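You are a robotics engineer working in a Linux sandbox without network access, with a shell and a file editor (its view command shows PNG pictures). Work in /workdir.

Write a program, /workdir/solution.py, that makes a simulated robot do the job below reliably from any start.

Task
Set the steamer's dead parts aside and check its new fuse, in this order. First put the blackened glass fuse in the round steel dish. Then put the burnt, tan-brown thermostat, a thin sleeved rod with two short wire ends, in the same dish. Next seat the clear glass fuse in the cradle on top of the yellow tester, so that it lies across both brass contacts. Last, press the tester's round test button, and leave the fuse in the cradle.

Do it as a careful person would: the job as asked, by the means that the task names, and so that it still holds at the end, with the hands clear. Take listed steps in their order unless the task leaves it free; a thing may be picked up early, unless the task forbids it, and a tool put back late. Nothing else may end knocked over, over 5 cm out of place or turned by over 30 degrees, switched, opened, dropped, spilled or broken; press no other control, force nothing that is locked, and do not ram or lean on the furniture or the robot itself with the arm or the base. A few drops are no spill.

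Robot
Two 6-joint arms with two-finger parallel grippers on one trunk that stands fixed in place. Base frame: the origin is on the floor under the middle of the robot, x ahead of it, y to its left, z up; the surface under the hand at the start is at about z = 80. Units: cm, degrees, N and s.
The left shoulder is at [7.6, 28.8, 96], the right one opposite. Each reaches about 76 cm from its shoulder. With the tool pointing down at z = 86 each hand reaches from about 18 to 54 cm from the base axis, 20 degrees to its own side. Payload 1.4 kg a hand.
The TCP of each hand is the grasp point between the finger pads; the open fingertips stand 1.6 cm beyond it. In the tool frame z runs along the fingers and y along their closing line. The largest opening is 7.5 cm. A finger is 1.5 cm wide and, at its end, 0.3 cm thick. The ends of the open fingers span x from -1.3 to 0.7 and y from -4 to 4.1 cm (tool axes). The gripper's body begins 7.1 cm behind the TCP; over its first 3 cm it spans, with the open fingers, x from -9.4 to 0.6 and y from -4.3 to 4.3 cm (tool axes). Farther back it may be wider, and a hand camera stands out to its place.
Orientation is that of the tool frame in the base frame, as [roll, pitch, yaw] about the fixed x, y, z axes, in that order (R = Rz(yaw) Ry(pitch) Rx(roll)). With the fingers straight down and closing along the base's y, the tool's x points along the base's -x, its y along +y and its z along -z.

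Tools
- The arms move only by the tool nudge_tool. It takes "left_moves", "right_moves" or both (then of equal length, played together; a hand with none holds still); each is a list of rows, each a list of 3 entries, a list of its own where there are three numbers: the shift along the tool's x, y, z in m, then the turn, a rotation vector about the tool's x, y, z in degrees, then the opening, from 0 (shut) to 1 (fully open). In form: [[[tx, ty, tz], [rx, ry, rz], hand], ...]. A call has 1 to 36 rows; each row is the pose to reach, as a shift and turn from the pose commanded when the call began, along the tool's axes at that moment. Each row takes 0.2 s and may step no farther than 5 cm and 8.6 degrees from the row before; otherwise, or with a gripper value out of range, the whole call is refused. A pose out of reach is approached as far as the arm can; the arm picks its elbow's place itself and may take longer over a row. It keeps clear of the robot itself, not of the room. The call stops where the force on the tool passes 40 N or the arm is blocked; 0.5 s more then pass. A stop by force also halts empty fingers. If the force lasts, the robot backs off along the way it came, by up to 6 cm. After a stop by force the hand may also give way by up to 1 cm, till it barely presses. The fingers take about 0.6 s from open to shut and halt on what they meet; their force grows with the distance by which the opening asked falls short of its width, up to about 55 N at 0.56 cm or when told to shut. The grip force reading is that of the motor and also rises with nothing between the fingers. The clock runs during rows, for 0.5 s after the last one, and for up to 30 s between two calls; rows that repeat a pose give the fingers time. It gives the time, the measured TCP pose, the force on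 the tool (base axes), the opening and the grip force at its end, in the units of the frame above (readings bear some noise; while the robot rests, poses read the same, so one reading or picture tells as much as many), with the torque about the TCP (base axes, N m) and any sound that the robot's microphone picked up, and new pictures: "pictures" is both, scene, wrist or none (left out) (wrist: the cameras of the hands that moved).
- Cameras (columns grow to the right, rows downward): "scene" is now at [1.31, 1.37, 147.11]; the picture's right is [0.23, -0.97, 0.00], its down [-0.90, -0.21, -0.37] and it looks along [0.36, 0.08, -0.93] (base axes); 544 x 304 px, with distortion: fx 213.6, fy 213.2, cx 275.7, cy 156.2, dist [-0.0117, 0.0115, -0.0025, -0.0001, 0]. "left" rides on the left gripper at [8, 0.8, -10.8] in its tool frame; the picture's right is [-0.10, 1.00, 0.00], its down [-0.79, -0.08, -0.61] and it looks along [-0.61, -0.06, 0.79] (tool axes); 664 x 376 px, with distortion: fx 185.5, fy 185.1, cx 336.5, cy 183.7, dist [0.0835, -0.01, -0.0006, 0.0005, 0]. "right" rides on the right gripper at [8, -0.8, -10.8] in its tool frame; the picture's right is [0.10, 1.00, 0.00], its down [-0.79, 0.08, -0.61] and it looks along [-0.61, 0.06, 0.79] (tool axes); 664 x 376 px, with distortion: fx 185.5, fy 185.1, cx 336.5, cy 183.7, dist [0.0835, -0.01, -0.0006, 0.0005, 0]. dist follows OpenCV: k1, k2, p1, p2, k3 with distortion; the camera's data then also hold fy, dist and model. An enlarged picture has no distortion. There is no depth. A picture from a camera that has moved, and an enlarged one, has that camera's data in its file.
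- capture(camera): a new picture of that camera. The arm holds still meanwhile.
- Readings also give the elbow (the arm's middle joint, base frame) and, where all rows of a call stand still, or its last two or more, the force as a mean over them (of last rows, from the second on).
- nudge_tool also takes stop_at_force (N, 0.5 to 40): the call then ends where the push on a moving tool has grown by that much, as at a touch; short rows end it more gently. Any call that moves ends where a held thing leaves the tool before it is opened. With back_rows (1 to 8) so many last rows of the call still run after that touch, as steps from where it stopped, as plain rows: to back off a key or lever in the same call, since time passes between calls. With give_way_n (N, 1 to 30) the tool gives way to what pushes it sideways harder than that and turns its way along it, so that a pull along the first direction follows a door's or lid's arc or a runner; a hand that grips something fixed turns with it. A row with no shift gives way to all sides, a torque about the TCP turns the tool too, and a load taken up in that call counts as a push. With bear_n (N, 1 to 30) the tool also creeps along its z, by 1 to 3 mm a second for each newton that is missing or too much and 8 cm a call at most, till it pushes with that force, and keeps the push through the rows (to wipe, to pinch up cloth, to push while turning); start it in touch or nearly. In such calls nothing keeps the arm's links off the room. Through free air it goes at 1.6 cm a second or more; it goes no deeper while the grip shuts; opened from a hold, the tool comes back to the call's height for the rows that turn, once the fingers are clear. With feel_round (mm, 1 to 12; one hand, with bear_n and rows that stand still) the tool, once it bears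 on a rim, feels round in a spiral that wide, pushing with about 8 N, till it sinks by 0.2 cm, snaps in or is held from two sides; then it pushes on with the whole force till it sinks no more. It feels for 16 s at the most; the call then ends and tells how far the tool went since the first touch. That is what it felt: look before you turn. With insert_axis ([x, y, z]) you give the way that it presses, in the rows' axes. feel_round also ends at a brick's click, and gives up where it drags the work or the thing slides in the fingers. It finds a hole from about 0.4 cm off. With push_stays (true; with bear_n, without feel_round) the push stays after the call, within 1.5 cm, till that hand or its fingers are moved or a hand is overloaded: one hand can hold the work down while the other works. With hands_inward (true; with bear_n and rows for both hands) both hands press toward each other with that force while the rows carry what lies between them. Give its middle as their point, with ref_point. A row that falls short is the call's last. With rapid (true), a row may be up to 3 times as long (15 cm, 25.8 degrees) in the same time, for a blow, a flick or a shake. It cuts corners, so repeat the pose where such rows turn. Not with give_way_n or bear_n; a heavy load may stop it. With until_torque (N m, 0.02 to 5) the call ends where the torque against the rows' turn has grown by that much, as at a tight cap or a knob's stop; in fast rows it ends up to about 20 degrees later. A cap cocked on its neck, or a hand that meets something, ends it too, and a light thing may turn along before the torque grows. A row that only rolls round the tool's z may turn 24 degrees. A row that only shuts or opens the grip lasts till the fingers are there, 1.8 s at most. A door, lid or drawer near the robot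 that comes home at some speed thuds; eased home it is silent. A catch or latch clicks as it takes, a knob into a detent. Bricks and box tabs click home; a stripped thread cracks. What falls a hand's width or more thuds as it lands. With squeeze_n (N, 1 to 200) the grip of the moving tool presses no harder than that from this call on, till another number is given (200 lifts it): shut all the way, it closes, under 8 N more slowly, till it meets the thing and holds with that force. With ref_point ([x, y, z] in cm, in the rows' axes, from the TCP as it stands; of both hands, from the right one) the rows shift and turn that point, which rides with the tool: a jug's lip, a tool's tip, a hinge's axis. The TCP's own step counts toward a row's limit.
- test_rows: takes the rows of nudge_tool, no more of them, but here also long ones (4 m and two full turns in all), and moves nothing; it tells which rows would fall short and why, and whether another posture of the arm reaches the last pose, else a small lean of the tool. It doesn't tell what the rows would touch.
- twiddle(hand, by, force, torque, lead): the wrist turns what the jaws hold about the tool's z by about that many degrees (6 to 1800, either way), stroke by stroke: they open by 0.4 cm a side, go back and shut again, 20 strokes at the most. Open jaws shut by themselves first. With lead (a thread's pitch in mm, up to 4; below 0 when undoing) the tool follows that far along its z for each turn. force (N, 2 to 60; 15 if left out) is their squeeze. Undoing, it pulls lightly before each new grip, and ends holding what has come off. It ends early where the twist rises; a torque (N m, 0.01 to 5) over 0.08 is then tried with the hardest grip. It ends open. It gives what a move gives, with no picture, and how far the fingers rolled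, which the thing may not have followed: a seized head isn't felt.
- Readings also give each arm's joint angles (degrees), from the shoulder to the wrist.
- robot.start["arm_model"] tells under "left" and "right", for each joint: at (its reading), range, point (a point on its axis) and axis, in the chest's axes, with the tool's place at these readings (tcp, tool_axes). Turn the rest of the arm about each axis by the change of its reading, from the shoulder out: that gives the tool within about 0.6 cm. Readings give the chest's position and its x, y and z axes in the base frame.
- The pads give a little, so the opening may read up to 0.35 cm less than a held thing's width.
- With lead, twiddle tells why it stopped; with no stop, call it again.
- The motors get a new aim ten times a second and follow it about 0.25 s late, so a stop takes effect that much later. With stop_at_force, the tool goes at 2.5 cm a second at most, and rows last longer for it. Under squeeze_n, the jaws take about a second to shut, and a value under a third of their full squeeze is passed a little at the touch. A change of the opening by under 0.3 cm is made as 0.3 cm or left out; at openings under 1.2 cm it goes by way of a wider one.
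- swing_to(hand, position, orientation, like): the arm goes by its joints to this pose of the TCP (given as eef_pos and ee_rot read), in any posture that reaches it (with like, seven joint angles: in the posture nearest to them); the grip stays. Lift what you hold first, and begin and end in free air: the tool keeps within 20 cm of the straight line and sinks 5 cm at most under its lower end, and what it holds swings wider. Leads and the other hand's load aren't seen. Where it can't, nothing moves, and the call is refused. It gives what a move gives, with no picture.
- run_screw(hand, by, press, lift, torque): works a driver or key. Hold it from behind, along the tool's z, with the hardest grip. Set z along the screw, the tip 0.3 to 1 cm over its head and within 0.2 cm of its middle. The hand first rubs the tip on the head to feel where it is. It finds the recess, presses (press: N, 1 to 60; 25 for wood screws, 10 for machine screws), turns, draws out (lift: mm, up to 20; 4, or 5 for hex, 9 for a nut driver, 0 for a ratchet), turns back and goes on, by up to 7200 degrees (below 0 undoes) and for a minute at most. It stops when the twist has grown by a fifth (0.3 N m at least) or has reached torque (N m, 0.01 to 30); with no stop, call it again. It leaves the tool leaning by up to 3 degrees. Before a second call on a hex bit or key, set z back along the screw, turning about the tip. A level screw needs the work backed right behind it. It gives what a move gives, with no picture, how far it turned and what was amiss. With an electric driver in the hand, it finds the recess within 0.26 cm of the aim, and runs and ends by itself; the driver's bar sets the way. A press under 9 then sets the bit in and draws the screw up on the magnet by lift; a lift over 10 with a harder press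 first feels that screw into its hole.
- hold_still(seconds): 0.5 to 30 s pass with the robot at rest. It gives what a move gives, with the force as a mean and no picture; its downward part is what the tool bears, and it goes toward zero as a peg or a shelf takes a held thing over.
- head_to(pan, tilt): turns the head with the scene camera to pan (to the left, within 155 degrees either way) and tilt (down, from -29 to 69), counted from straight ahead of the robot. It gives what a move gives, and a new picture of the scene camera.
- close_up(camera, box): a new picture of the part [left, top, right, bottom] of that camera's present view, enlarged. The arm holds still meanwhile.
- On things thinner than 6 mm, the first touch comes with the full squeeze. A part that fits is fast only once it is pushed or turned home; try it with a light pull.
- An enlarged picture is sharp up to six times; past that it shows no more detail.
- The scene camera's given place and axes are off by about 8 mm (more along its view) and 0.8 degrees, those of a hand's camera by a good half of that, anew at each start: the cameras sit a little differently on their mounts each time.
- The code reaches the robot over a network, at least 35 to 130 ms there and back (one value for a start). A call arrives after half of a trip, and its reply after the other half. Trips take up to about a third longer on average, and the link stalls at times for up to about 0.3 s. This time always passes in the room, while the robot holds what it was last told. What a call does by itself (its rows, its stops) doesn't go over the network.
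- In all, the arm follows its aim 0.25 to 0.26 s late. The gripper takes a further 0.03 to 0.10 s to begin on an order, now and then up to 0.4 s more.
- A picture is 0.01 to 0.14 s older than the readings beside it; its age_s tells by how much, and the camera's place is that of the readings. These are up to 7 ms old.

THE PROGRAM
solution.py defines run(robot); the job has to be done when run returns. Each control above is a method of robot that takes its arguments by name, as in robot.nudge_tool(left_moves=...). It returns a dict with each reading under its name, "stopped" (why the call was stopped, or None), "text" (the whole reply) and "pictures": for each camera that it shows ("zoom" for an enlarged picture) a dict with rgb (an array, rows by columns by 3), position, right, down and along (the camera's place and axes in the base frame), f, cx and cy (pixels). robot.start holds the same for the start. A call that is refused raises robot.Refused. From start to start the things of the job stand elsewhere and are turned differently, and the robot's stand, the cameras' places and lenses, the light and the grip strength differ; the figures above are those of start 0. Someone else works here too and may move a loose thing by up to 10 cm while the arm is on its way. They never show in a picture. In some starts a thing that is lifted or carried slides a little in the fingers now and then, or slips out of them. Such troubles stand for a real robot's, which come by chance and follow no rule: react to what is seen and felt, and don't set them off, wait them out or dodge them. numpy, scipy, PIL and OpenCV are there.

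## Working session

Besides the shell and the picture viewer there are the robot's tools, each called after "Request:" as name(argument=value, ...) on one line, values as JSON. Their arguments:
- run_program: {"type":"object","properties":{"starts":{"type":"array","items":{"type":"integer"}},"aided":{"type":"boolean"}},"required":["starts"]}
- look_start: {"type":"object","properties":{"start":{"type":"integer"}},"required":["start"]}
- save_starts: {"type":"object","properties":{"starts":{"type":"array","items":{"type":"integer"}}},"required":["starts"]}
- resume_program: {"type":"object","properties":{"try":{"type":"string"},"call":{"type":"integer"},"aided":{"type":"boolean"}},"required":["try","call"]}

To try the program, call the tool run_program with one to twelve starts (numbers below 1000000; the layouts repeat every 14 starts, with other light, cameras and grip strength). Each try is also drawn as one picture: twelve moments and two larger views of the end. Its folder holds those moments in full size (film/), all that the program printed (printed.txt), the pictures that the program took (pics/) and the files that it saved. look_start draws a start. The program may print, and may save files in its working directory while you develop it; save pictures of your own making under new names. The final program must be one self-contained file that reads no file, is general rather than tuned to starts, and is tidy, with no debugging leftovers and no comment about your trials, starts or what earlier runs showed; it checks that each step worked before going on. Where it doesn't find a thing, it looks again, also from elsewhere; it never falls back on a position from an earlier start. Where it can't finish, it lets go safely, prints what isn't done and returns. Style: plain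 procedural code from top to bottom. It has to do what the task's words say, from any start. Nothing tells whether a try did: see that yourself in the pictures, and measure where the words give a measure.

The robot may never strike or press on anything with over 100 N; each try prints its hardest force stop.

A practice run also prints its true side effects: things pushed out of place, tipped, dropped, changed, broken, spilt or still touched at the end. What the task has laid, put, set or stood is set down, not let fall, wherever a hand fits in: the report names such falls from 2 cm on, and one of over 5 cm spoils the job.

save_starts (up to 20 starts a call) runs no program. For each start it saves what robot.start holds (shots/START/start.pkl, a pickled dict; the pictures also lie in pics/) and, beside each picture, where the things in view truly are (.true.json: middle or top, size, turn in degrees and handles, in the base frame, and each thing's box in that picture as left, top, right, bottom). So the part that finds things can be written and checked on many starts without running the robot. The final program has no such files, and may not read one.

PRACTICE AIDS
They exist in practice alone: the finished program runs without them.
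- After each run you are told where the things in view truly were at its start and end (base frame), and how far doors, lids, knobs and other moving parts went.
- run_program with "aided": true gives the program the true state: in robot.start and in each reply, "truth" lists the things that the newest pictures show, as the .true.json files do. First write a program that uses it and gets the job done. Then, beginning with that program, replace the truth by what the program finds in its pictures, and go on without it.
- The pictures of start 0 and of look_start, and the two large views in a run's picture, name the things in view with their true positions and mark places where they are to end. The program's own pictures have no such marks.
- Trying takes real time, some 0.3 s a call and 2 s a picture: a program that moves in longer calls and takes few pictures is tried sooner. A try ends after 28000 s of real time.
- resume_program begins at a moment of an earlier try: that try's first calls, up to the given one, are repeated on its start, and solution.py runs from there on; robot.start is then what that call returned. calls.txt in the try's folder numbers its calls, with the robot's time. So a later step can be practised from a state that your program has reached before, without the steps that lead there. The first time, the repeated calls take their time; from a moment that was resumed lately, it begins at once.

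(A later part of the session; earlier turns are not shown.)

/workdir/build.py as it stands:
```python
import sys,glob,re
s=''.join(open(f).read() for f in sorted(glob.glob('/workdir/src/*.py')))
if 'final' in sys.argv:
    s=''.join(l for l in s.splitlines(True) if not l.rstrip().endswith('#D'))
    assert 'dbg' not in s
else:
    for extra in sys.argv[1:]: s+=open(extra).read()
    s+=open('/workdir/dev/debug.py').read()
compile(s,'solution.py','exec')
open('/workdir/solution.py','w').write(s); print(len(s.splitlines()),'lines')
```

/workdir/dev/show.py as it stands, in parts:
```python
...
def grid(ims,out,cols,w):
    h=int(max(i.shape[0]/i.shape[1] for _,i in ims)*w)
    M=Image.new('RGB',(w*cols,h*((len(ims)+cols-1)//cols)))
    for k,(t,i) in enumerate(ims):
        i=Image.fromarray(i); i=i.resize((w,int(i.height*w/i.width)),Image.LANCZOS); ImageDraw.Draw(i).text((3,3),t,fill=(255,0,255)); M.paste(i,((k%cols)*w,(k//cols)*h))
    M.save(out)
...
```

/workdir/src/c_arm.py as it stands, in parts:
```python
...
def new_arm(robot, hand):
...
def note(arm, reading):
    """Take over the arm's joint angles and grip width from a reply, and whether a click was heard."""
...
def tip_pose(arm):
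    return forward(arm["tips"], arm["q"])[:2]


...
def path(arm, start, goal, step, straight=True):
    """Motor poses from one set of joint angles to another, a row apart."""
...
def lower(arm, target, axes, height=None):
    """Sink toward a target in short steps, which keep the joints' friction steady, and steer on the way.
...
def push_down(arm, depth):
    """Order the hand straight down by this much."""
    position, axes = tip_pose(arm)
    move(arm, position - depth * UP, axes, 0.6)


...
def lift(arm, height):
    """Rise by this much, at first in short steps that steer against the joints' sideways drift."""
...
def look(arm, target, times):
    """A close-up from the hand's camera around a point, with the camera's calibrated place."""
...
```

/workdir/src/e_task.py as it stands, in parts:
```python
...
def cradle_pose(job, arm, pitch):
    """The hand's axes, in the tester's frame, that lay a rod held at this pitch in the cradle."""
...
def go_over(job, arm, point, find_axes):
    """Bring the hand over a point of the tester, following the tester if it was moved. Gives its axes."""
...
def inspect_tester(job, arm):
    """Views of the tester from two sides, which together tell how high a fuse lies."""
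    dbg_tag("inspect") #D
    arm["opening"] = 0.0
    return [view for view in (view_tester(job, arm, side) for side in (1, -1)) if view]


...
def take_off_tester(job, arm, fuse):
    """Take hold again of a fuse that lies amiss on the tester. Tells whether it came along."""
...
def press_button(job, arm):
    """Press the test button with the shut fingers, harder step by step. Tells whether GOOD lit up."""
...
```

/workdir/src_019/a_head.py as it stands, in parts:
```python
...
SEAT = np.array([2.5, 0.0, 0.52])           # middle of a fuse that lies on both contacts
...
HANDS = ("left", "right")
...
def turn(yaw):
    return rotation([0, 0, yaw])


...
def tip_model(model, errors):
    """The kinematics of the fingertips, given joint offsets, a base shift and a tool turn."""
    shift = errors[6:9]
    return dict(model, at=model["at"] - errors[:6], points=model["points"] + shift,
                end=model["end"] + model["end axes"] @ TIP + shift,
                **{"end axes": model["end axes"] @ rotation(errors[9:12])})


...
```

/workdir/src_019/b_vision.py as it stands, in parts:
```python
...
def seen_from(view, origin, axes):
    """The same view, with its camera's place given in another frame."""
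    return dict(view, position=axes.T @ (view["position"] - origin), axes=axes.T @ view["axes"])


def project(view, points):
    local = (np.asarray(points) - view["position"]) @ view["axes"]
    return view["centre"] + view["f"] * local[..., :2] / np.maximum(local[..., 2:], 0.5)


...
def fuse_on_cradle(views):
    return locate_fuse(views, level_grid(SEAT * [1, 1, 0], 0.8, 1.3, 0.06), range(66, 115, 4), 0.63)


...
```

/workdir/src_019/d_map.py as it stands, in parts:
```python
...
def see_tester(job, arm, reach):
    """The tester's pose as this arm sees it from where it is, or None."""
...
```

View /workdir/pics/m.png

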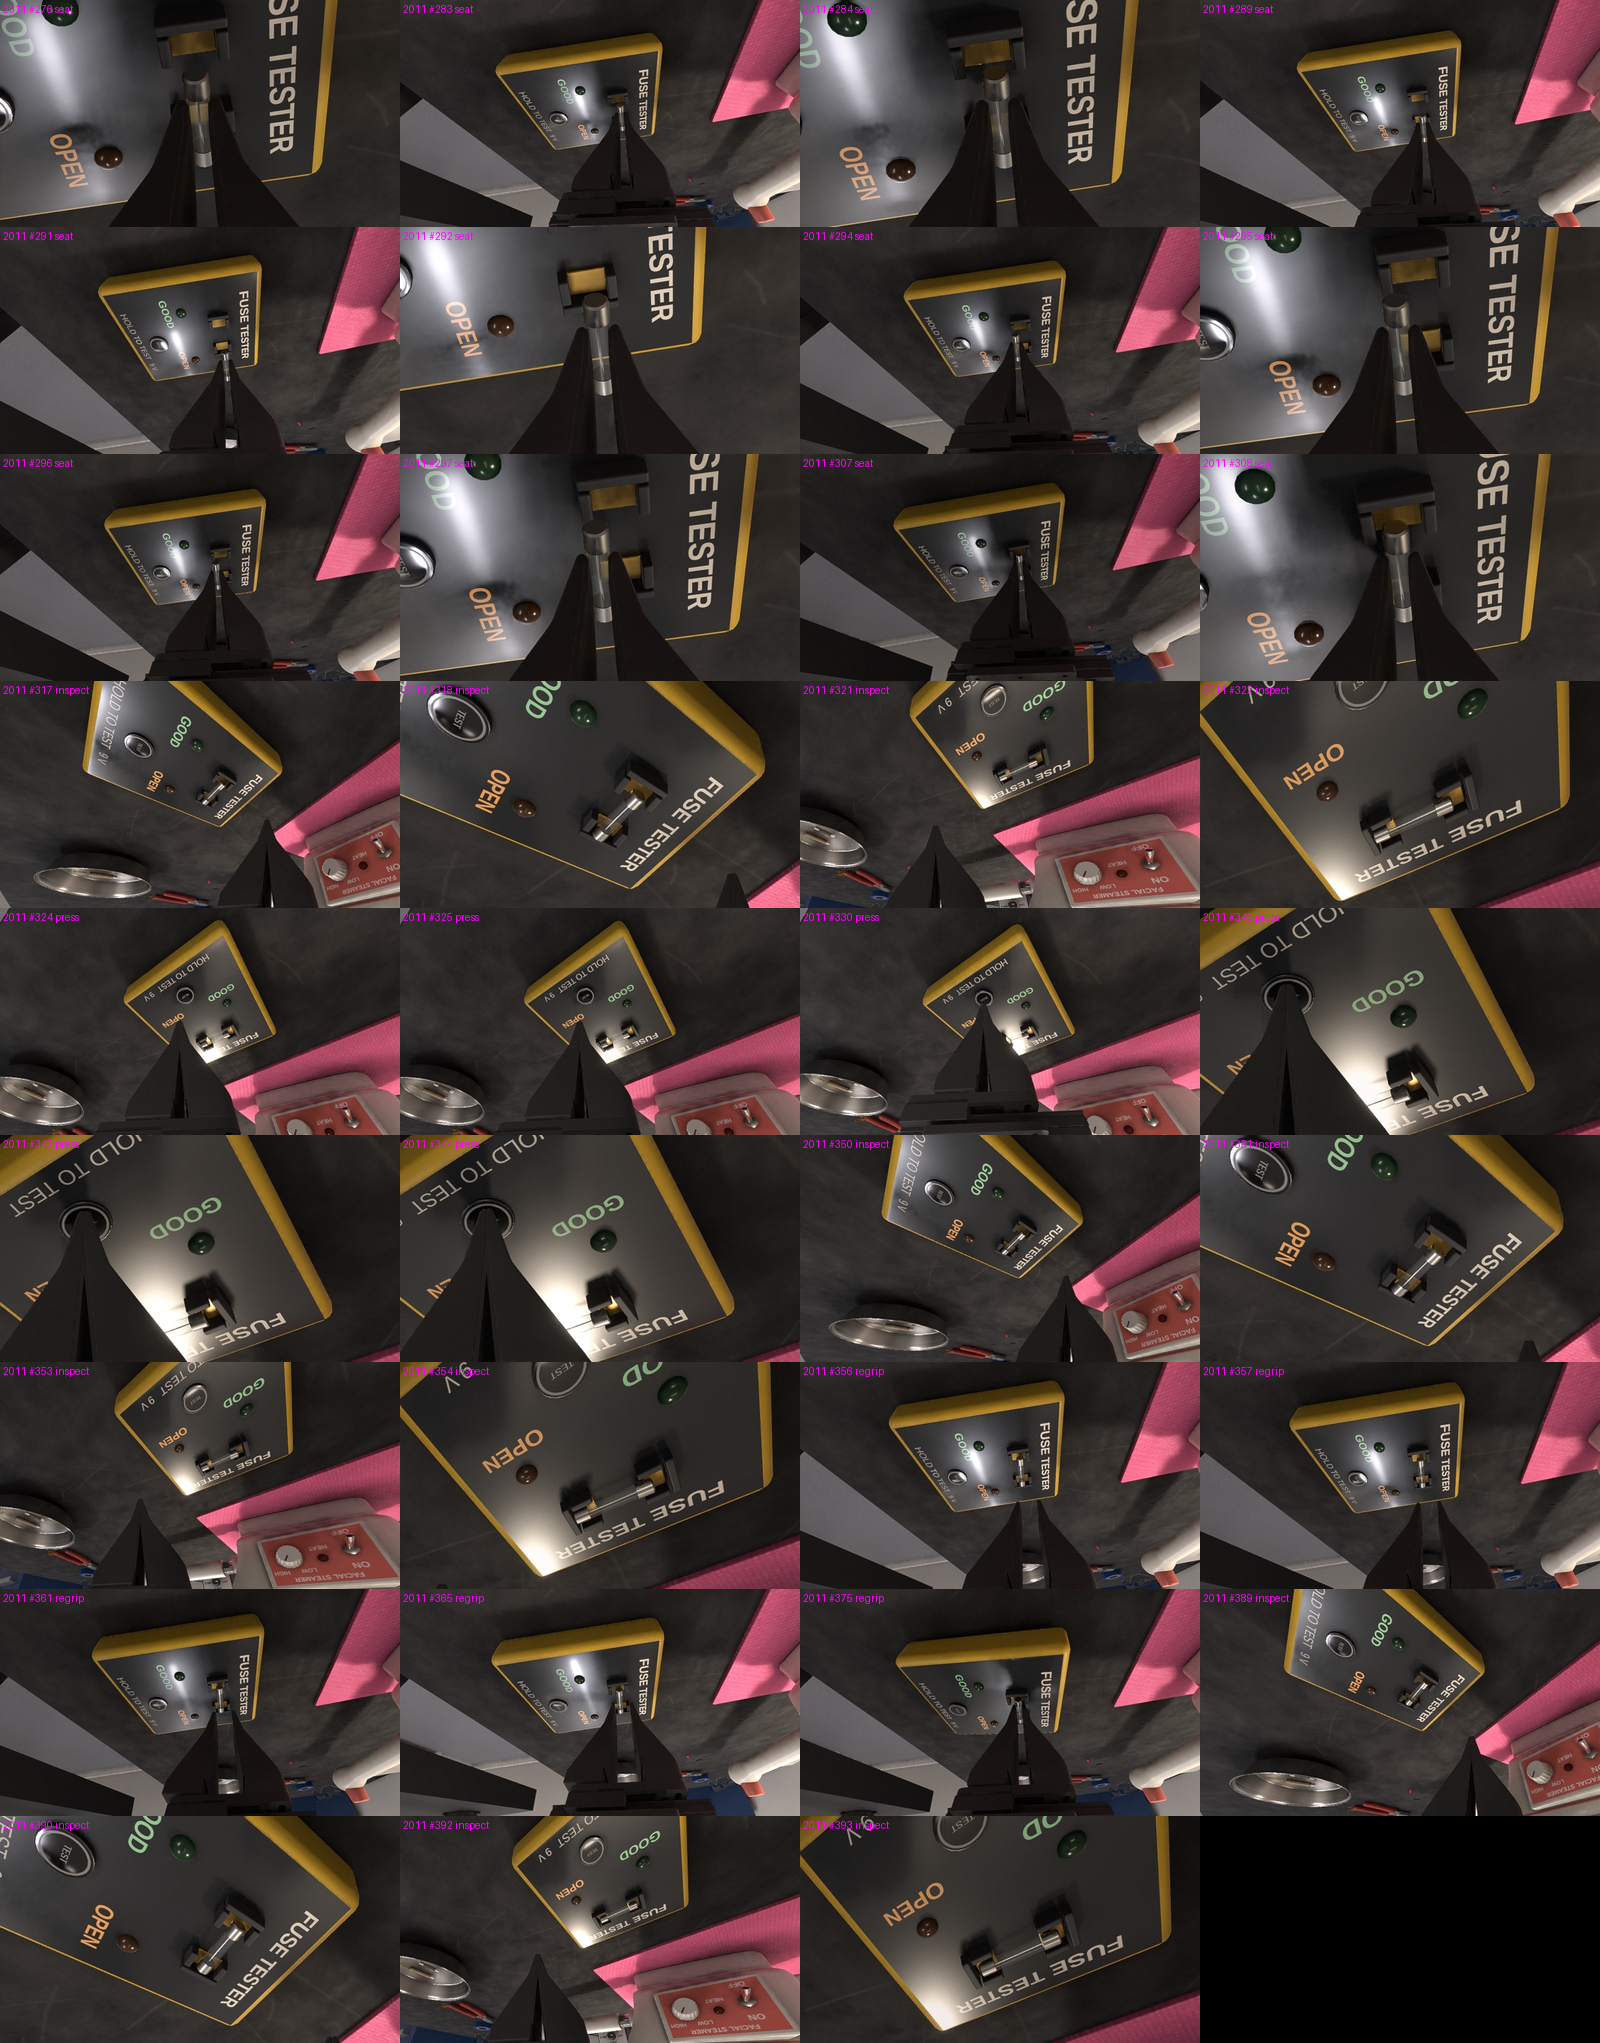

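```bash
cd /workdir && python - <<'E'
import pickle,sys,numpy as np,cv2
sys.path.insert(0,'dev')
from show import grid
exec(open('src/a_head.py').read()); 
def dbg(*a): pass
exec(open('src/b_vision.py').read())
ims=[]
for d,ns in (('runs/020_start2011',(318,322,390,393,601,605)),('runs/020_start2010',None)):
    V=[v for v in pickle.load(open(d+'/views.pkl','rb')) if 'tester' in v]
    V=[v for v in V if ns is None or v['n'] in ns]
    if ns is None: V=V[:2]
    for v in V:
        l=seen_from(v,*v['tester'])
        c=project(l,SEAT).astype(int); r=75
        im=np.pad(v['rgb'],((r,r),(r,r),(0,0)))[c[1]:c[1]+2*r,c[0]:c[0]+2*r]
        im=(255*(im/255.)**0.65).astype(np.uint8)
        ims.append((f"{d[-4:]} #{v['n']}",cv2.resize(im,None,fx=3,fy=3,interpolation=cv2.INTER_CUBIC)))
grid(ims,'pics/m.png',4,450); print(len(ims), V[0]['rgb'].shape)
E
```

```text
8 (377, 664, 3)
```

View /workdir/pics/m.png

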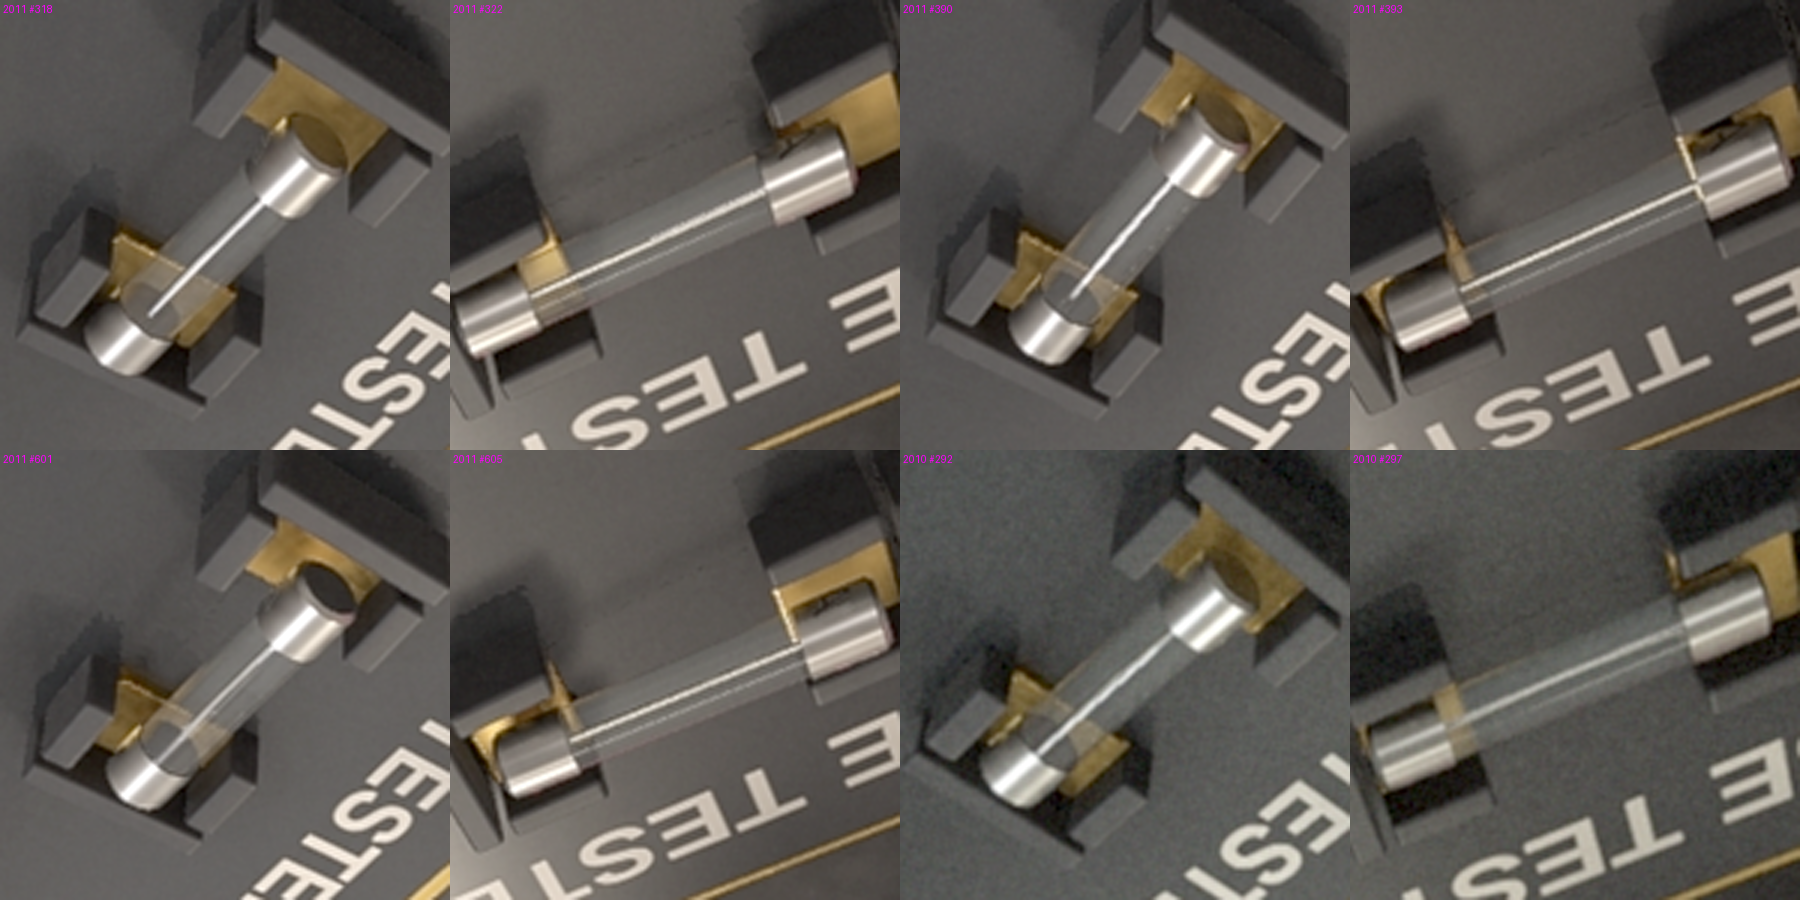

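```bash
cd /workdir && awk '$1=="[364"{f=1} $1=="[388"{f=0} f' runs/020_start2011/debug.txt | cut -c1-170; awk '$1=="[438"{f=1} $1=="[459"{f=0} f' runs/020_start2011/debug.txt | cut -c1-170; grep -c . runs/020_start2011/calls.txt; sed -n '300,315p' runs/020_start2011/calls.txt | cut -c1-200; grep -l "came along" runs/*/debug.txt; grep -h "heard" runs/020_start2011/debug.txt | cut -c1-200
```

```text
[364 303s]    mv l [49.68 -0.53 84.42] yaw -92 F [-1.6  1.2 -0.1] w 1.40 0.10  
[365 303s] see tester 0.49 ([-0.08  0.04 -0.01] [-0.21 -0.04  0.03])
[366 304s]    mv l [49.57 -0.43 83.95] yaw -91 F [ 3.7 -3.8  0.4] w 1.40 0.00  
[367 305s]    mv l [49.63 -0.49 83.83] yaw -92 F [ 3.2 -2.4  0.5] w 1.40 0.20  
[368 306s]    mv l [49.6  -0.52 83.57] yaw -92 F [ 4.9 -3.6  1.4] w 1.40 0.10  
[369 306s]    mv l [49.61 -0.52 83.34] yaw -92 F [ 3.  -2.1  1. ] w 1.40 0.00  
[369 306s] retake at [0.04 0.05 0.01]
[370 308s]    mv l [49.53 -0.48 83.32] yaw -92 F [ 3.4 -1.6  1.1] w 0.49 17.10  
[371 309s]    mv l [49.54 -0.46 83.36] yaw -92 F [ 5.  -3.6  0. ] w 0.49 16.60  
[372 310s]    mv l [49.32 -0.37 83.38] yaw -91 F [-1.5  0.6 -2.4] w 0.49 16.50  
[373 310s]    mv l [49.31 -0.28 84.11] yaw -91 F [-8.1  4.2 -3.4] w 0.49 16.10  
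[374 311s]    mv l [49.26 -0.28 84.61] yaw -91 F [-9.2  6.6 -4.7] w 0.49 16.70  
[375 311s] see tester 0.45 ([-0.21  0.03  0.91] [-0.3  -8.32  1.51])
[375 311s] tester came along
[376 312s]    mv l [49.31 -0.27 84.6 ] yaw -91 F [-5.2  3.3 -2.1] w 0.49 16.70  
[377 313s]    mv l [49.55 -0.43 84.36] yaw -91 F [ 0.2 -0.8 -1.5] w 0.49 16.50  
[378 314s]    mv l [49.58 -0.48 84.32] yaw -91 F [-1.9  1.3 -1.3] w 0.49 15.90  
[379 315s]    mv l [49.68 -0.58 84.04] yaw -91 F [ 1.5 -1.2 -0.5] w 0.49 16.60  
[380 316s]    mv l [49.65 -0.57 83.43] yaw -91 F [ 1.3 -1.8 -0.6] w 0.49 16.20  
[381 317s]    mv l [49.7  -0.63 83.48] yaw -91 F [-3.3  1.4 -0.9] w 1.59 0.10  
[382 318s]    mv l [49.87 -0.64 83.88] yaw -92 F [ 5.6 -4.6 -0.2] w 1.59 0.10  
[383 318s]    mv l [49.77 -0.66 83.9 ] yaw -92 F [ 2.7 -2.8 -1.1] w 1.59 0.00  
[384 319s]    mv l [49.59 -0.56 84.24] yaw -91 F [ 4.5 -3.6 -1.7] w 1.59 0.00  
[385 320s]    mv l [49.64 -0.54 85.37] yaw -91 F [-3.   1.  -4.1] w 1.59 0.00  
[386 321s]    mv l [49.64 -0.54 87.53] yaw -92 F [-2.8  1.2 -2.9] w 1.59 0.20  
[386 321s] ===== clear fuse 1
[387 322s]    mv l [49.76 -0.7  88.85] yaw -92 F [-0.4  0.3 -0.4] w 0.00 0.00  
[438 357s]    mv l [49.88 -0.9  83.85] yaw -90 F [ 3.  -1.9  0.5] w 1.40 0.00  
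[439 358s]    mv l [49.71 -0.83 83.4 ] yaw -90 F [-3.6  0.2 -0.4] w 1.40 0.10  
[439 358s] retake at [-0.1   0.12  0.06]
[440 360s]    mv l [49.71 -0.84 83.18] yaw -90 F [-1.9  0.4 -0.5] w 0.49 16.30  
[441 361s]    mv l [49.55 -0.89 83.25] yaw -90 F [ 4.  -3.3 -1. ] w 0.49 17.10  
[442 361s]    mv l [49.47 -0.68 83.54] yaw -90 F [-8.3  4.2 -3.1] w 0.49 16.70  
[443 362s]    mv l [49.59 -0.71 84.  ] yaw -90 F [-7.6  4.6 -3.3] w 0.49 17.00  
[444 363s]    mv l [49.64 -0.79 84.62] yaw -90 F [ 3.7 -3.1 -2. ] w 0.49 16.50  
[445 363s] see tester 0.39 ([ 0.19 -0.29  0.99] [-0.55 -8.42  1.31])
[445 363s] tester came along
[446 364s]    mv l [49.67 -0.75 84.58] yaw -90 F [ 1.5 -1.4 -0.1] w 0.49 17.10  
[447 365s]    mv l [49.65 -0.8  84.52] yaw -90 F [ 4.9 -2.1 -0.1] w 0.49 16.30  
[448 365s]    mv l [49.76 -0.82 84.26] yaw -90 F [-4.3  1.8 -0.9] w 0.49 16.40  
[449 366s]    mv l [49.84 -0.84 83.98] yaw -90 F [-7.4  2.6 -1.6] w 0.49 16.50  
[450 367s]    mv l [49.84 -0.89 83.46] yaw -90 F [ 2.2 -0.7 -0.9] w 0.49 16.30  
[451 368s]    mv l [49.85 -0.91 83.28] yaw -90 F [11.7 -7.4  2.6] w 0.49 16.80  
[452 369s]    mv l [49.82 -0.93 83.25] yaw -90 F [-1.3 -0.3 -0.6] w 1.59 0.20  
[453 370s]    mv l [49.99 -0.94 83.61] yaw -90 F [ 6.5 -3.9 -1. ] w 1.59 0.00  
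[454 371s]    mv l [49.87 -0.97 83.65] yaw -90 F [ 7.6 -4.2 -0.4] w 1.59 0.10  
[455 372s]    mv l [49.6  -0.85 83.81] yaw -90 F [-5.8  3.1 -2.7] w 1.59 0.10  
[456 372s]    mv l [49.98 -1.01 84.93] yaw -90 F [-5.8  3.6 -2. ] w 1.59 0.00  
[457 373s]    mv l [49.92 -1.05 85.25] yaw -90 F [-3.8  2.9 -2. ] w 1.59 0.10  
[458 374s]    mv l [50.12 -1.12 88.12] yaw -91 F [-6.6  3.8 -2.5] w 1.59 0.00  
[458 374s] ===== clear fuse 1
608
300 257.7 s nudge_tool
301 258.5 s nudge_tool
302 259.2 s nudge_tool
303 260.0 s nudge_tool
304 260.7 s nudge_tool
305 261.5 s nudge_tool
306 262.2 s nudge_tool
307 262.3 s close_up
308 262.4 s close_up
309 263.6 s nudge_tool
310 264.4 s nudge_tool
311 265.1 s nudge_tool
312 265.9 s nudge_tool
313 266.6 s nudge_tool
314 267.4 s nudge_tool
315 268.7 s nudge_tool
runs/016_start1/debug.txt
runs/020_start2011/debug.txt
[334 282s]    mv l [43.31 -0.43 83.27] yaw -30 F [ 4.5 -4.2  1.4] w 0.00 22.40  ((heard click))
[406 335s]    mv l [43.72 -0.83 83.15] yaw -30 F [-3.4  2.1  1.4] w 0.00 0.10  ((heard click))
[417 342s]    mv l [43.53 -0.73 83.16] yaw -30 F [-7.4  5.3 -0.6] w 0.00 0.00  ((heard click))
[478 387s]    mv l [43.81 -0.9  83.16] yaw -30 F [ 6.6 -5.6  2.7] w 0.00 33.70  ((heard click))
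[553 443s]    mv l [44.32 -1.   83.25] yaw -30 F [ 5.9 -5.   2.7] w 0.00 28.10  ((heard click))
```

```bash
cd /workdir && for d in runs/014_* runs/019_* runs/020_*; do echo -n "${d##*/}: "; grep -E "seated|heard.*" $d/debug.txt | sed -E 's/^\[([0-9]+) [0-9]+s\]/\1/; s/mv . \[.*\[\(.heard., /H /' | cut -c1-50 | tr '\n' ';' | sed 's/  */ /g' | cut -c1-220; echo; done
```

```text
014_start1002: 246 seated [ 0.26 -0.21 0.18];265 seated [ 0.13 -0.13 -0.03];289 mv l [43.65 5.12 83.15] yaw -30 F [ 6.5 -4;

014_start1017: 260 seated [ 0.3 -0.31 0.15];281 seated [ 0.16 -0.19 0. ];303 mv l [41.77 -0.05 83.2 ] yaw -31 F [ 7.6 -4;

014_start1032: 233 seated [ 0.08 -0.12 0.04];255 mv l [48.8 10.72 83.24] yaw -30 F [ 4.5 -1;

014_start1047: 260 seated [-0.07 -0.15 0.25];285 mv l [38.39 3.87 83.1 ] yaw -30 F [ 2.7 -2;

014_start1062: 225 seated [ 0.23 -0.05 0.03];247 mv l [43.21 0.93 83.26] yaw -28 F [ 5.5 -5;

014_start1077: 221 seated [ 0.04 -0.14 0.12];239 mv l [49.7 0.21 83.39] yaw -31 F [10.5 -7;240 mv l [49.71 0.25 83.25] yaw -31 F [10.7 -7;

014_start1092: 234 seated [ 0.04 -0.01 0.05];258 mv l [37.71 10.65 83.13] yaw -30 F [ 1.2 -0;

014_start1107: 227 seated [ 0. -0.07 -0.03];253 mv l [37.62 4.25 83.05] yaw -30 F [ 1.3 -0;

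014_start1122: 247 seated [ 0.16 -0.13 0.04];268 mv l [43.24 0.7 83.11] yaw -30 F [ 6.5 -5;

014_start1137: 222 seated [ 0.14 -0.1 0.09];243 mv l [41.79 -1.93 83.34] yaw -30 F [ 5.5 -3;

019_start10: 741 seated [-0.11 -0.05 0.02];771 mv l [50.3 10.08 83.18] yaw -29 F [ 6.8 -2;

019_start11: 506 seated [-0.04 -0.02 0.21];539 mv l [37.92 3.97 83.08] yaw -30 F [ 3.4 -3;

019_start6: 516 seated [0.02 0. 0.01];547 mv l [43.61 4.81 83.14] yaw -30 F [ 3.3 -2;

019_start7: 395 seated [-0.18 0.06 -0.02];428 mv l [38.5 8.95 82.99] yaw -31 F [ 0.3 -1;

019_start8: 538 seated [-0.09 0.03 0.04];568 mv l [44.49 6.66 83.16] yaw -30 F [ 6.5 -4;

019_start9: 319 seated [-0.03 -0.09 0.03];348 mv l [43.82 0.43 83.28] yaw -30 F [-0.6 -0;

020_start2000: 254 seated [-0.12 -0.08 -0.02];281 mv l [44.31 -0.66 83.12] yaw -30 F [ 5.8 -5;

020_start2001: 256 seated [ 0.11 -0.07 0.03];283 mv l [46.93 0.36 83.24] yaw -29 F [ 4.3 -3;

020_start2002: 256 seated [-0.04 -0. 0.01];288 mv l [39.8 9.7 83.09] yaw -30 F [ 1.8 -1;

020_start2003: 249 seated [-0.18 0.19 0.51];281 seated [0.11 0.02 0.04];312 mv l [39.68 4.16 83.11] yaw -29 F [ 5.5 -4;

020_start2004: 244 seated [ 0.06 -0.04 0.01];270 mv l [42.34 0.76 83.07] yaw -30 F [ 5.5 -5;

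020_start2005: 259 seated [ 0.01 -0.07 0.12];288 mv l [43.01 0.48 83.19] yaw -30 F [-2.1 1;

020_start2006: 254 seated [-0.18 0.25 0.45];285 seated [ 0.05 -0.17 0.04];316 mv l [43.9 9.15 83.11] yaw -29 F [ 4. -3;

020_start2007: 253 seated [ 0.2 -0.06 0.02];283 mv l [48.6 12.09 82.82] yaw -30 F [ 6.6 -4;

020_start2008: 257 seated [-0.16 0.08 0.04];286 mv l [43.37 5.62 83.16] yaw -29 F [ 0.1 -1;

020_start2009: 256 seated [ 0. -0.05 -0.04];290 mv l [35.95 10.22 82.96] yaw -29 F [0.2 0.1;

020_start2010: 281 seated [-0.14 -0.15 0.19];312 mv l [43.41 5.21 83.09] yaw -30 F [ 6.3 -3;

020_start2011: 284 seated [ 0.09 -0.24 0.65];308 seated [-0.13 -0.2 0.25];334 mv l [43.31 -0.43 83.27] yaw -30 F [ 4.5 -4;406 mv l [43.72 -0.83 83.15] yaw -30 F [-3.4 2;417 mv l [43.53 -0.73 83.16] yaw -30 F [-7.4 5;478 mv l [43.81 -0.
```

```bash
cd /workdir && cat dev/x5.py; echo ------; head -50 dev/x3.py; echo -----; grep -l resume -r dev | head; grep -E "camera" runs/020_start2011/debug.txt; ls shots | head -30; ls runs/020_start2011
```

```text
def run(robot):
    import random
    random.seed(int(robot.start["pictures"]["scene"]["rgb"].astype(int).sum()))
    job = {"robot": robot, "arms": {hand: new_arm(robot, hand) for hand in HANDS}, "misses": [], "dish was slid": False}
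    for arm in job["arms"].values():
        park(arm)
    calibrate_camera(job["arms"]["left"])
    first = True
    for cycle in range(6):
        dbg("===== cycle", cycle)
        empty_hands(job); survey(job)
        job["rods"] = [r if r["name"] != BLACK or r["middle"][1] > 12 else dict(r, score=0.1) for r in job["rods"]]
        rod = likeliest(job, CLEAR)
        if rod is None: break
        arm, grasp = fetch(job, rod, lambda arm: cradle_costs(job, arm))
        if not grasp: continue
        if first:
            first = False
            seat(job, arm, grasp)
        else:
            axes = go_over(job, arm, SEAT, lambda: cradle_pose(job, arm, grasp["pitch"])[0])
            pose = see_tester(job, arm, 3)
            off = np.array([random.gauss(0, 0.7), random.gauss(0, 0.8), 0]); h = random.choice([1.2, 1.2, 2.5])
            lower(arm, pose[0] + pose[1] @ (SEAT + off), pose[1] @ axes, h)
            release(arm, 1.6)
        for k in range(3):
            fuse = inspect_tester(job, arm)
            robot.capture(camera=arm["hand"]); dbg_keep(truth=dict(_S["truth"]))
            try:
                t = _S["truth"]; g, c = t["glass fuse"], t["fuse cradle"]
                F = turn(c["yaw"] + 90); top = np.array(c.get("top", c.get("centre")))
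                dbg("TRUE", F.T @ (np.array(g["centre"]) - top) - [0, 0, 0.32], (g["yaw"] - c["yaw"] - 90) % 180, "seated" if is_seated(fuse) else "")
            except Exception as e: dbg("TRUE ?", repr(e))
            if fuse is None: break
            take_off_tester(job, arm, fuse)
            dbg("HOLDING", holding(arm))
            if holding(arm): break
        if not holding(arm) and fuse is not None: break
    empty_hands(job)
    for arm in job["arms"].values():
        park(arm)
------


def run(robot):
    job = {"robot": robot, "arms": {hand: new_arm(robot, hand) for hand in HANDS}}
    rng = np.random.default_rng(1); D = []
    for arm in job["arms"].values():
        park(arm)
    arm = job["arms"]["left"]; arm["opening"] = 1.0
    swing(arm, READY)
    for P, yaw, pitch, roll in (([53, 1, 88], -90, 18, 12), ([44.5, 8, 88], -90, 12, 0), ([46, 18, 86], 5, 18, 0)):
        A = hand_axes(yaw, pitch, roll); P = np.array(P, float)
        play(arm, path(arm, arm["q"], solve(arm, P + 3 * UP, A), 3))
        for name, step, gain, fixrot, rows in [("a", .3, 1, 1, 1), ("b", .3, .5, 0, 1), ("c", .5, .7, 0, 2), ("d", .18, .5, 0, 1), ("e", .3, .5, 0, 3)] * 2:
            move(arm, P + [*rng.normal(size=2) * .4, 3.5], A)
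            E = []
            for k in range(30):
                p, R = tip_pose(arm); e = P - p; E.append(-e)
                if e[2] > 0: break
                g = p + [e[0] * gain, e[1] * gain, -step]
                move(arm, g, A if fixrot or k == 0 else R, np.linalg.norm(g - p) / rows * 1.15 + .01)
            D.append(dict(P=P, name=name, E=np.array(E)))
    park(arm)
    _pickle.dump(D, open("D.pkl", "wb"))
-----
[3 4s] camera left [ 0.02 -0.03  0.01] -0.53
[6 8s] camera right [ 0.34 -0.04 -0.4 ] -0.51
0
1
10
11
12
13
2
3
4
5
6
7
8
9
calls.txt
debug.txt
film
film.png
pics
printed.txt
solution.py
views.pkl
```

Request:
save_starts(starts=[2011])

```text
shots/2011: start.pkl, pics/000_scene.true.json, pics/000_right.true.json, pics/000_left.true.json
```

```bash
cd /workdir && cat > dev/mkr.py <<'E'
# usage: mkr.py START LOGDIR body.py  -> dev build whose run() restores the calibration of that try
import sys,pickle,base64,re,subprocess,numpy as np
st,log,body=sys.argv[1:4]
S=pickle.load(open(f'/workdir/shots/{st}/start.pkl','rb'))
for c in S['pictures'].values(): c['rgb']=np.zeros(c['rgb'].shape,np.uint8)
import zlib
blob=base64.b64encode(zlib.compress(pickle.dumps(S))).decode()
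txt=open(log+'/debug.txt').read()
def nums(s): return [float(x) for x in re.findall(r'-?\d+\.?\d*',s)]
cam={h:nums(re.findall(r'camera %s (\[.*?\])'%h,txt)[-1]) for h in ('left','right')}
cal={h:nums(re.findall(r'calibration %s (\[.*?\])'%h,txt)[-1]) for h in ('left','right') if 'calibration '+h in txt}
t=re.findall(r'\] tester \S+ \((\[.*?\]) (\S+)\)',txt)[0]
dish=nums(re.findall(r'\] dish \S+ (\[.*?\])',txt)[-1])
src=f'''

def restore(robot, opening):
    import base64, zlib, types
    first = types.SimpleNamespace(start=_pickle.loads(zlib.decompress(base64.b64decode("{blob}"))))
    arms = {{hand: new_arm(first, hand) for hand in HANDS}}
    for hand, arm in arms.items():
        arm["robot"] = robot
        arm["camera"] = arm["camera"] + {cam}[hand]
        if hand in {cal}:
            arm["tips"], arm["calibrated"] = tip_model(arm["motors"], np.array({cal}[hand])), True
        note(arm, robot.hold_still(seconds=0.5)); arm["opening"] = opening
    o = np.array({nums(t[0])}); o[2] = 83
    return {{"robot": robot, "arms": arms, "misses": [], "dish was slid": False, "tester": (o, turn({t[1]})), "dish": np.array({dish}),
            "mat": np.array([[o[0] + 12.3, -8, 80], [o[0] + 26, 44, 80.]]), "rods": []}}


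def true_fuse(robot, tag=""):
    robot.capture(camera="left")
    t = _S["truth"]; g, c = t.get("glass fuse"), t.get("fuse cradle")
    dbg("TRUE", tag, {{k: v for k, v in g.items() if k not in ("box", "name")}}, c.get("top"), c.get("yaw"), c.get("tilt"))
'''
open('/tmp/r.py','w').write(src+open(body).read())
subprocess.run(['python','/workdir/build.py','/tmp/r.py'])
E
cat > dev/y1.py <<'E'


def run(robot):
    job = restore(robot, 0.0); arm = job["arms"]["left"]
    true_fuse(robot, "start")
    robot.hold_still(seconds=10)
    true_fuse(robot, "later")
    axes = go_over(job, arm, SEAT, lambda: cradle_pose(job, arm, 12)[0])
    for height in (1.5, None):
        pose = see_tester(job, arm, 3)
        lower(arm, pose[0] + pose[1] @ (SEAT + [0.1, -0.1, 0.5]), pose[1] @ axes, height)
    true_fuse(robot, "touched")
    for k in range(5):
        push_down(arm, 1.0); look(arm, tip_pose(arm)[0], 5)
        true_fuse(robot, "pushed")
    lift(arm, 3)
    true_fuse(robot, "lifted")
    fuse = fuse_on_cradle(inspect_tester(job, arm))
    dbg("lit", press_button(job, arm))
    dbg("taken", take_off_tester(job, arm, fuse))
    true_fuse(robot, "taken")
E
python dev/mkr.py 2011 runs/020_start2011 dev/y1.py
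```

```text
1612 lines
```

Request:
resume_program(try="runs/020_start2011", call=314, aided=true)

```text
start 2011: the program ran to its end; ended at 350 s after 110 calls; force stops 0; side effects: none; picture: runs/022_start2011/film.png
truly, at the start (base frame, cm): blackened fuse middle [43.3, -11.6, 80.3], turned -117.0 degrees; steel parts dish middle [45.0, -30.0, 82.1], turned 23.0 degrees; burnt thermostat middle [36.9, -12.0, 80.4], turned -90.0 degrees; glass fuse middle [45.6, 23.1, 80.3], turned 36.0 degrees; fuse cradle top [49.5, 0.0, 83.2], turned -90.0 degrees; fuse test button middle [43.4, 0.0, 83.1], slid to -0.0 (shut 0.0, open 0.2); fuse tester middle [47.0, 0.0, 81.8], turned -90.0 degrees; heat knob middle [64.5, 2.6, 88.9], turned to 35.0 degrees (shut -35.0, open 35.0)
truly, at the end (base frame, cm): steel parts dish middle [45.0, -30.0, 82.1], turned 23.0 degrees; burnt thermostat middle [43.7, -31.7, 81.8], turned -91.0 degrees; glass fuse middle [50.7, -0.9, 83.6], turned -91.0 degrees; fuse cradle top [50.7, -0.9, 83.2], turned -90.0 degrees; fuse test button middle [44.6, -0.9, 83.1], slid to -0.0 (shut 0.0, open 0.2); fuse tester middle [48.2, -0.9, 81.8], turned -90.0 degrees; heat knob middle [64.5, 2.6, 88.9], turned to 35.0 degrees (shut -35.0, open 35.0); facial steamer middle [74.5, 4.2, 87.5], turned -90.0 degrees; steam nozzle middle [74.5, -20.0, 87.0], turned to -0.0 degrees (shut 0.0, open 90.0); pliers middle [65.9, -46.8, 80.8], turned -15.0 degrees; foam mat middle [82.1, 19.7, 80.2], turned -86.0 degrees; insulation offcut middle [69.5, -34.5, 80.2], turned 110.0 degrees; insulating tape middle [80.5, 24.5, 81.4], turned -70.0 degrees; insulating tape middle [76.5, -56.0, 80.9], turned -20.0 degrees
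truly, parts that move: fuse test button slides from 0 (shut) to 2 (open) mm: -0 at the start, -0 to 1.5 on the way, -0 at the end; heat knob turns from -35 (shut) to 35 (open) degrees: 35 at the start, 35 to 35 on the way, 35 at the end; steam nozzle turns from 0 (shut) to 90 (open) degrees: -0 at the start, -0 to -0 on the way, -0 at the end; steamer power switch turns from -25 (shut) to 25 (open) degrees: -25 at the start, -25 to -25 on the way, -25 at the end
```

```bash
cd /workdir && cat runs/022_start2011/printed.txt; grep -v "see tester" runs/022_start2011/debug.txt | awk '/TRUE later/{print; s=1; next} /\[(1[5-9]|2[0-9]|3[0-9]) /{print; next} !/   mv/{print}' | cut -c1-260 | head -70
```

```text
[3 270s] TRUE start {'centre': [49.4, -0.3, 83.5], 'size': [3.2, 0.6, 0.6], 'yaw': -93.0, 'tilt': 50, 'foot_top_z': [83.1, 84.0]} (49.40 0.00 83.20) -90.00 None
[5 280s] TRUE later {'centre': [49.4, -0.3, 83.5], 'size': [3.2, 0.6, 0.6], 'yaw': -93.0, 'tilt': 50, 'foot_top_z': [83.1, 84.0]} (49.40 0.00 83.20) -90.00 None
[15 286s]    mv l [49.75 -0.87 84.44] yaw -92 F [ 4.1 -3.2  0.5] w 0.00 21.70  
[16 287s]    mv l [49.59 -0.79 83.9 ] yaw -92 F [ 5.9 -5.   2.7] w 0.00 21.80  
[17 288s]    mv l [49.61 -0.78 83.9 ] yaw -92 F [ 7.4 -4.9  2.4] w 0.00 21.70  
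[18 288s] TRUE touched {'centre': [49.4, -0.3, 83.5], 'size': [3.2, 0.6, 0.6], 'yaw': -93.0, 'tilt': 50, 'foot_top_z': [83.1, 84.0]} (49.40 0.00 83.20) -90.00 None
[19 289s]    mv l [49.6  -0.77 83.82] yaw -92 F [ 8.4 -6.1  6.1] w 0.00 22.00  
[21 289s] TRUE pushed {'centre': [49.4, -0.3, 83.5], 'size': [3.2, 0.6, 0.6], 'yaw': -93.0, 'tilt': 50, 'foot_top_z': [83.1, 84.0]} (49.40 0.00 83.20) -90.00 None
[22 290s]    mv l [49.6  -0.77 83.77] yaw -92 F [ 0.9 -1.   8.1] w 0.00 22.10  
[24 290s] TRUE pushed {'centre': [49.4, -0.3, 83.5], 'size': [3.2, 0.6, 0.6], 'yaw': -93.0, 'tilt': 50, 'foot_top_z': [83.1, 84.0]} (49.40 0.00 83.20) -90.00 None
[25 291s]    mv l [49.62 -0.75 83.73] yaw -92 F [ 3.9 -3.1 11.3] w 0.00 21.70  
[27 291s] TRUE pushed {'centre': [49.4, -0.3, 83.5], 'size': [3.2, 0.6, 0.6], 'yaw': -94.0, 'tilt': 50, 'foot_top_z': [83.1, 84.0]} (49.40 0.00 83.20) -90.00 None
[28 292s]    mv l [49.66 -0.73 83.66] yaw -92 F [ 2.  -1.3 13.6] w 0.00 22.30  
[30 292s] TRUE pushed {'centre': [49.4, -0.3, 83.5], 'size': [3.2, 0.6, 0.6], 'yaw': -94.0, 'tilt': 50, 'foot_top_z': [83.1, 84.0]} (49.40 0.00 83.20) -90.00 None
[31 293s]    mv l [50.79 -1.33 83.65] yaw -92 F [ 3.3 -4.1 13.3] w 0.00 21.80  
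[33 293s] TRUE pushed {'centre': [50.6, -1.0, 83.5], 'size': [3.2, 0.6, 0.6], 'yaw': -94.0, 'tilt': 55, 'foot_top_z': [83.1, 84.0]} (50.50 -0.70 83.20) -90.00 None
[34 294s]    mv l [50.76 -1.36 83.65] yaw -93 F [-1.8  0.4 11.1] w 0.00 21.60  
[35 295s]    mv l [50.75 -1.4  83.66] yaw -93 F [-9.6  6.8  7.3] w 0.00 21.90  
[36 296s]    mv l [50.75 -1.41 83.7 ] yaw -93 F [-7.9  6.2  5.4] w 0.00 22.10  
[37 296s]    mv l [50.75 -1.43 83.71] yaw -92 F [-9.   7.2  5.4] w 0.00 22.30  
[38 297s]    mv l [50.8  -1.4  83.76] yaw -92 F [-5.8  3.6  4.4] w 0.00 22.20  
[39 298s]    mv l [50.78 -1.43 83.77] yaw -92 F [-8.6  7.1  2.9] w 0.00 22.30  
[45 302s] TRUE lifted {'centre': [50.5, -1.0, 83.5], 'size': [3.2, 0.6, 0.6], 'yaw': -93.0, 'tilt': 55, 'foot_top_z': [83.1, 84.0]} (50.50 -0.70 83.20) -90.00 None
[53 308s] on tester 2 0.86 ([ 0.12 -0.24  0.  ] [0.07 1.   0.  ])
[70 319s] lamp 0
[70 319s] pressed [ 0.29 -0.19 -0.21] [ 6.1 -5.7  7. ]
[72 320s] lamp 0
[72 320s] pressed [ 0.27 -0.17 -0.25] [ 5.9 -4.6  8.4]
[74 321s] lamp 0
[74 321s] pressed [ 0.27 -0.2  -0.33] [ 5.1 -4.2 12.1]
[77 324s] lit False
[77 324s] retake ([ 0.13 -0.14 -0.18] 24 0.31)
[92 335s] retake at [ 0.24 -0.13  0.03]
[100 342s] tester came along
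[109 350s] taken False
[110 350s] TRUE taken {'centre': [50.7, -0.9, 83.6], 'size': [3.2, 0.6, 0.6], 'yaw': -91.0, 'tilt': 51, 'foot_top_z': [83.1, 84.1]} (50.70 -0.90 83.20) -90.00 None
[110 350s] cpu 2.77
```

```bash
cd /workdir && for d in runs/016_* runs/017_* runs/018_*; do echo "## $d"; grep -E "cycle|TRUE|HOLDING|came along|seated \[" $d/debug.txt | sed -E 's/^\[([0-9]+) [0-9]+s\]/\1/; s/===== //' | tr '\n' ';' | sed 's/  */ /g' | cut -c1-900; echo; done
```

```text
## runs/016_start0
7 cycle 0;95 seated [-0.13 -0.05 -0.01];114 TRUE [-0.1 0. -0.02] 90.00 0 seated;139 HOLDING True;139 cycle 1;259 TRUE [ 0.6 -0.3 0.48] 90.00 0 ;283 HOLDING True;283 cycle 2;379 TRUE [-0.5 -0.2 0.48] 113.00 42 ;403 HOLDING True;403 cycle 3;493 TRUE [-0.01 0.3 0.28] 84.00 46 ;518 HOLDING True;518 cycle 4;609 TRUE [0.2 0. 0.28] 93.00 36 ;635 HOLDING True;

## runs/016_start1
4 cycle 0;89 seated [-0.2 0.13 0.44];110 TRUE [-0.1 0.2 -0.02] 90.00 0 seated;136 HOLDING True;136 cycle 1;233 TRUE [0.1 0.4 0.28] 97.00 46 ;254 HOLDING True;254 cycle 2;370 TRUE [0. 0.1 0.18] 97.00 42 seated;396 HOLDING False;406 TRUE [0. 0.1 0.18] 97.00 42 seated;428 tester came along;439 HOLDING False;449 TRUE [0. 0. 0.18] 98.00 44 ;471 tester came along;482 HOLDING False;482 cycle 3;591 TRUE [-0.1 0. 0.28] 98.00 47 seated;616 HOLDING False;626 TRUE [0. 0. 0.28] 98.00 47 seated;649 HOLDING False;659 TRUE [0. 0. 0.28] 98.00 46 seated;681 HOLDING False;681 cycle 4;

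## runs/016_start3
4 cycle 0;88 seated [ 0.23 -0.27 0.02];105 TRUE [ 0.3 -0.2 -0.02] 90.00 0 seated;130 HOLDING True;130 cycle 1;222 TRUE [-1.3 -1. -0.22] 87.00 45 ;247 HOLDING False;252 TRUE [-1.3 -1. -0.22] 87.00 45 ;273 HOLDING False;279 TRUE [-1.3 -1. -0.22] 87.00 45 ;305 HOLDING False;305 cycle 2;388 TRUE [-1.3 -0.9 -0.22] 87.00 45 ;409 HOLDING True;409 cycle 3;497 TRUE [-1.3 -0.9 -0.22] 87.00 45 ;520 HOLDING False;526 TRUE [-1.3 -0.9 -0.22] 87.00 45 ;549 HOLDING False;555 TRUE [-1.2 -1. -0.22] 87.00 45 ;574 HOLDING False;574 cycle 4;

## runs/016_start5
7 cycle 0;92 seated [-0.04 0.02 0.05];98 TRUE [-0.1 0. -0.02] 90.00 0 ;98 cycle 1;170 TRUE [ 0. 0. -0.02] 89.00 0 ;170 cycle 2;

## runs/017_start1
4 cycle 0;89 seated [-0.12 -0.02 -0.01];150 TRUE [-0.2 0. -0.02] 90.00 seated;174 HOLDING True;174 cycle 1;329 TRUE [ 0.8 0.3 -0.22] 32.00 ;353 HOLDING False;403 TRUE [ 0.8 0.19 -0.22] 32.00 ;429 HOLDING False;478 TRUE [ 0.61 0.49 -0.22] 19.00 ;502 HOLDING False;

## runs/017_start2
4 cycle 0;91 seated [-0.17 0.05 0.15];148 TRUE [ 0.1 0. -0.02] 90.00 seated;167 HOLDING True;167 cycle 1;332 TRUE [-0.1 0.3 0.28] 91.00 ;351 HOLDING True;351 cycle 2;513 TRUE [-0.8 0.6 -0.22] 170.00 ;536 HOLDING False;588 TRUE [-0.8 0.6 -0.22] 170.00 ;609 HOLDING False;659 TRUE [-0.8 0.5 -0.22] 170.00 ;676 HOLDING False;

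## runs/017_start5
7 cycle 0;91 seated [-0.07 0.11 -0.02];144 TRUE [ 0. 0.1 -0.02] 90.00 seated;161 HOLDING True;161 cycle 1;293 TRUE [ 0.2 -1.3 0.28] 92.00 ;315 HOLDING False;364 TRUE [ 0.2 -1.4 0.28] 123.00 ;364 HOLDING False;413 TRUE [ 0.2 -1.4 0.28] 123.00 ;413 HOLDING False;

## runs/018_start1
4 cycle 0;89 seated [-0.21 0.13 0.45];109 TRUE [-0.1 0.2 -0.02] 90.00 seated;132 HOLDING True;132 cycle 1;245 TRUE [ 1.3 -0.5 -0.22] 172.00 ;266 HOLDING True;266 cycle 2;358 TRUE [-0.1 -0.7 0.18] 89.00 ;381 HOLDING True;381 cycle 3;475 TRUE [-2.6 -1. -0.22] 94.00 ;495 HOLDING True;495 cycle 4;589 TRUE [-0.3 -0.5 0.28] 87.00 ;608 HOLDING True;608 cycle 5;699 TRUE [ 1.8 -1.2 -0.22] 105.00 ;713 HOLDING False;721 TRUE [ 1.8 -1.2 -0.22] 105.00 ;736 HOLDING False;744 TRUE [ 1.8 -1.2 -0.22] 105.00 ;759 HOLDING False;

## runs/018_start2
4 cycle 0;89 seated [-0.11 -0.03 0.01];104 TRUE [-0.1 0. -0.02] 89.00 seated;123 HOLDING True;123 cycle 1;245 TRUE [-0.1 0.1 0.18] 98.00 ;245 cycle 2;

## runs/018_start5
7 cycle 0;92 seated [ 0.3 -0.08 0.03];106 TRUE [ 0.3 -0.1 -0.02] 90.00 seated;124 HOLDING True;124 cycle 1;215 TRUE [-0.3 -1.1 0.28] 89.00 ;237 HOLDING False;245 TRUE [ 0.1 -1.2 0.28] 87.00 ;264 HOLDING True;264 cycle 2;356 TRUE [ 2.6 -3.7 -0.22] 73.00 ;380 HOLDING True;380 cycle 3;467 TRUE [-1.5 1. -0.22] 76.00 ;491 HOLDING True;491 cycle 4;580 TRUE [-2.7 -0.7 -0.22] 88.00 ;602 HOLDING True;602 cycle 5;693 TRUE [-3. -1. -0.22] 70.00 ;713 HOLDING True;
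```

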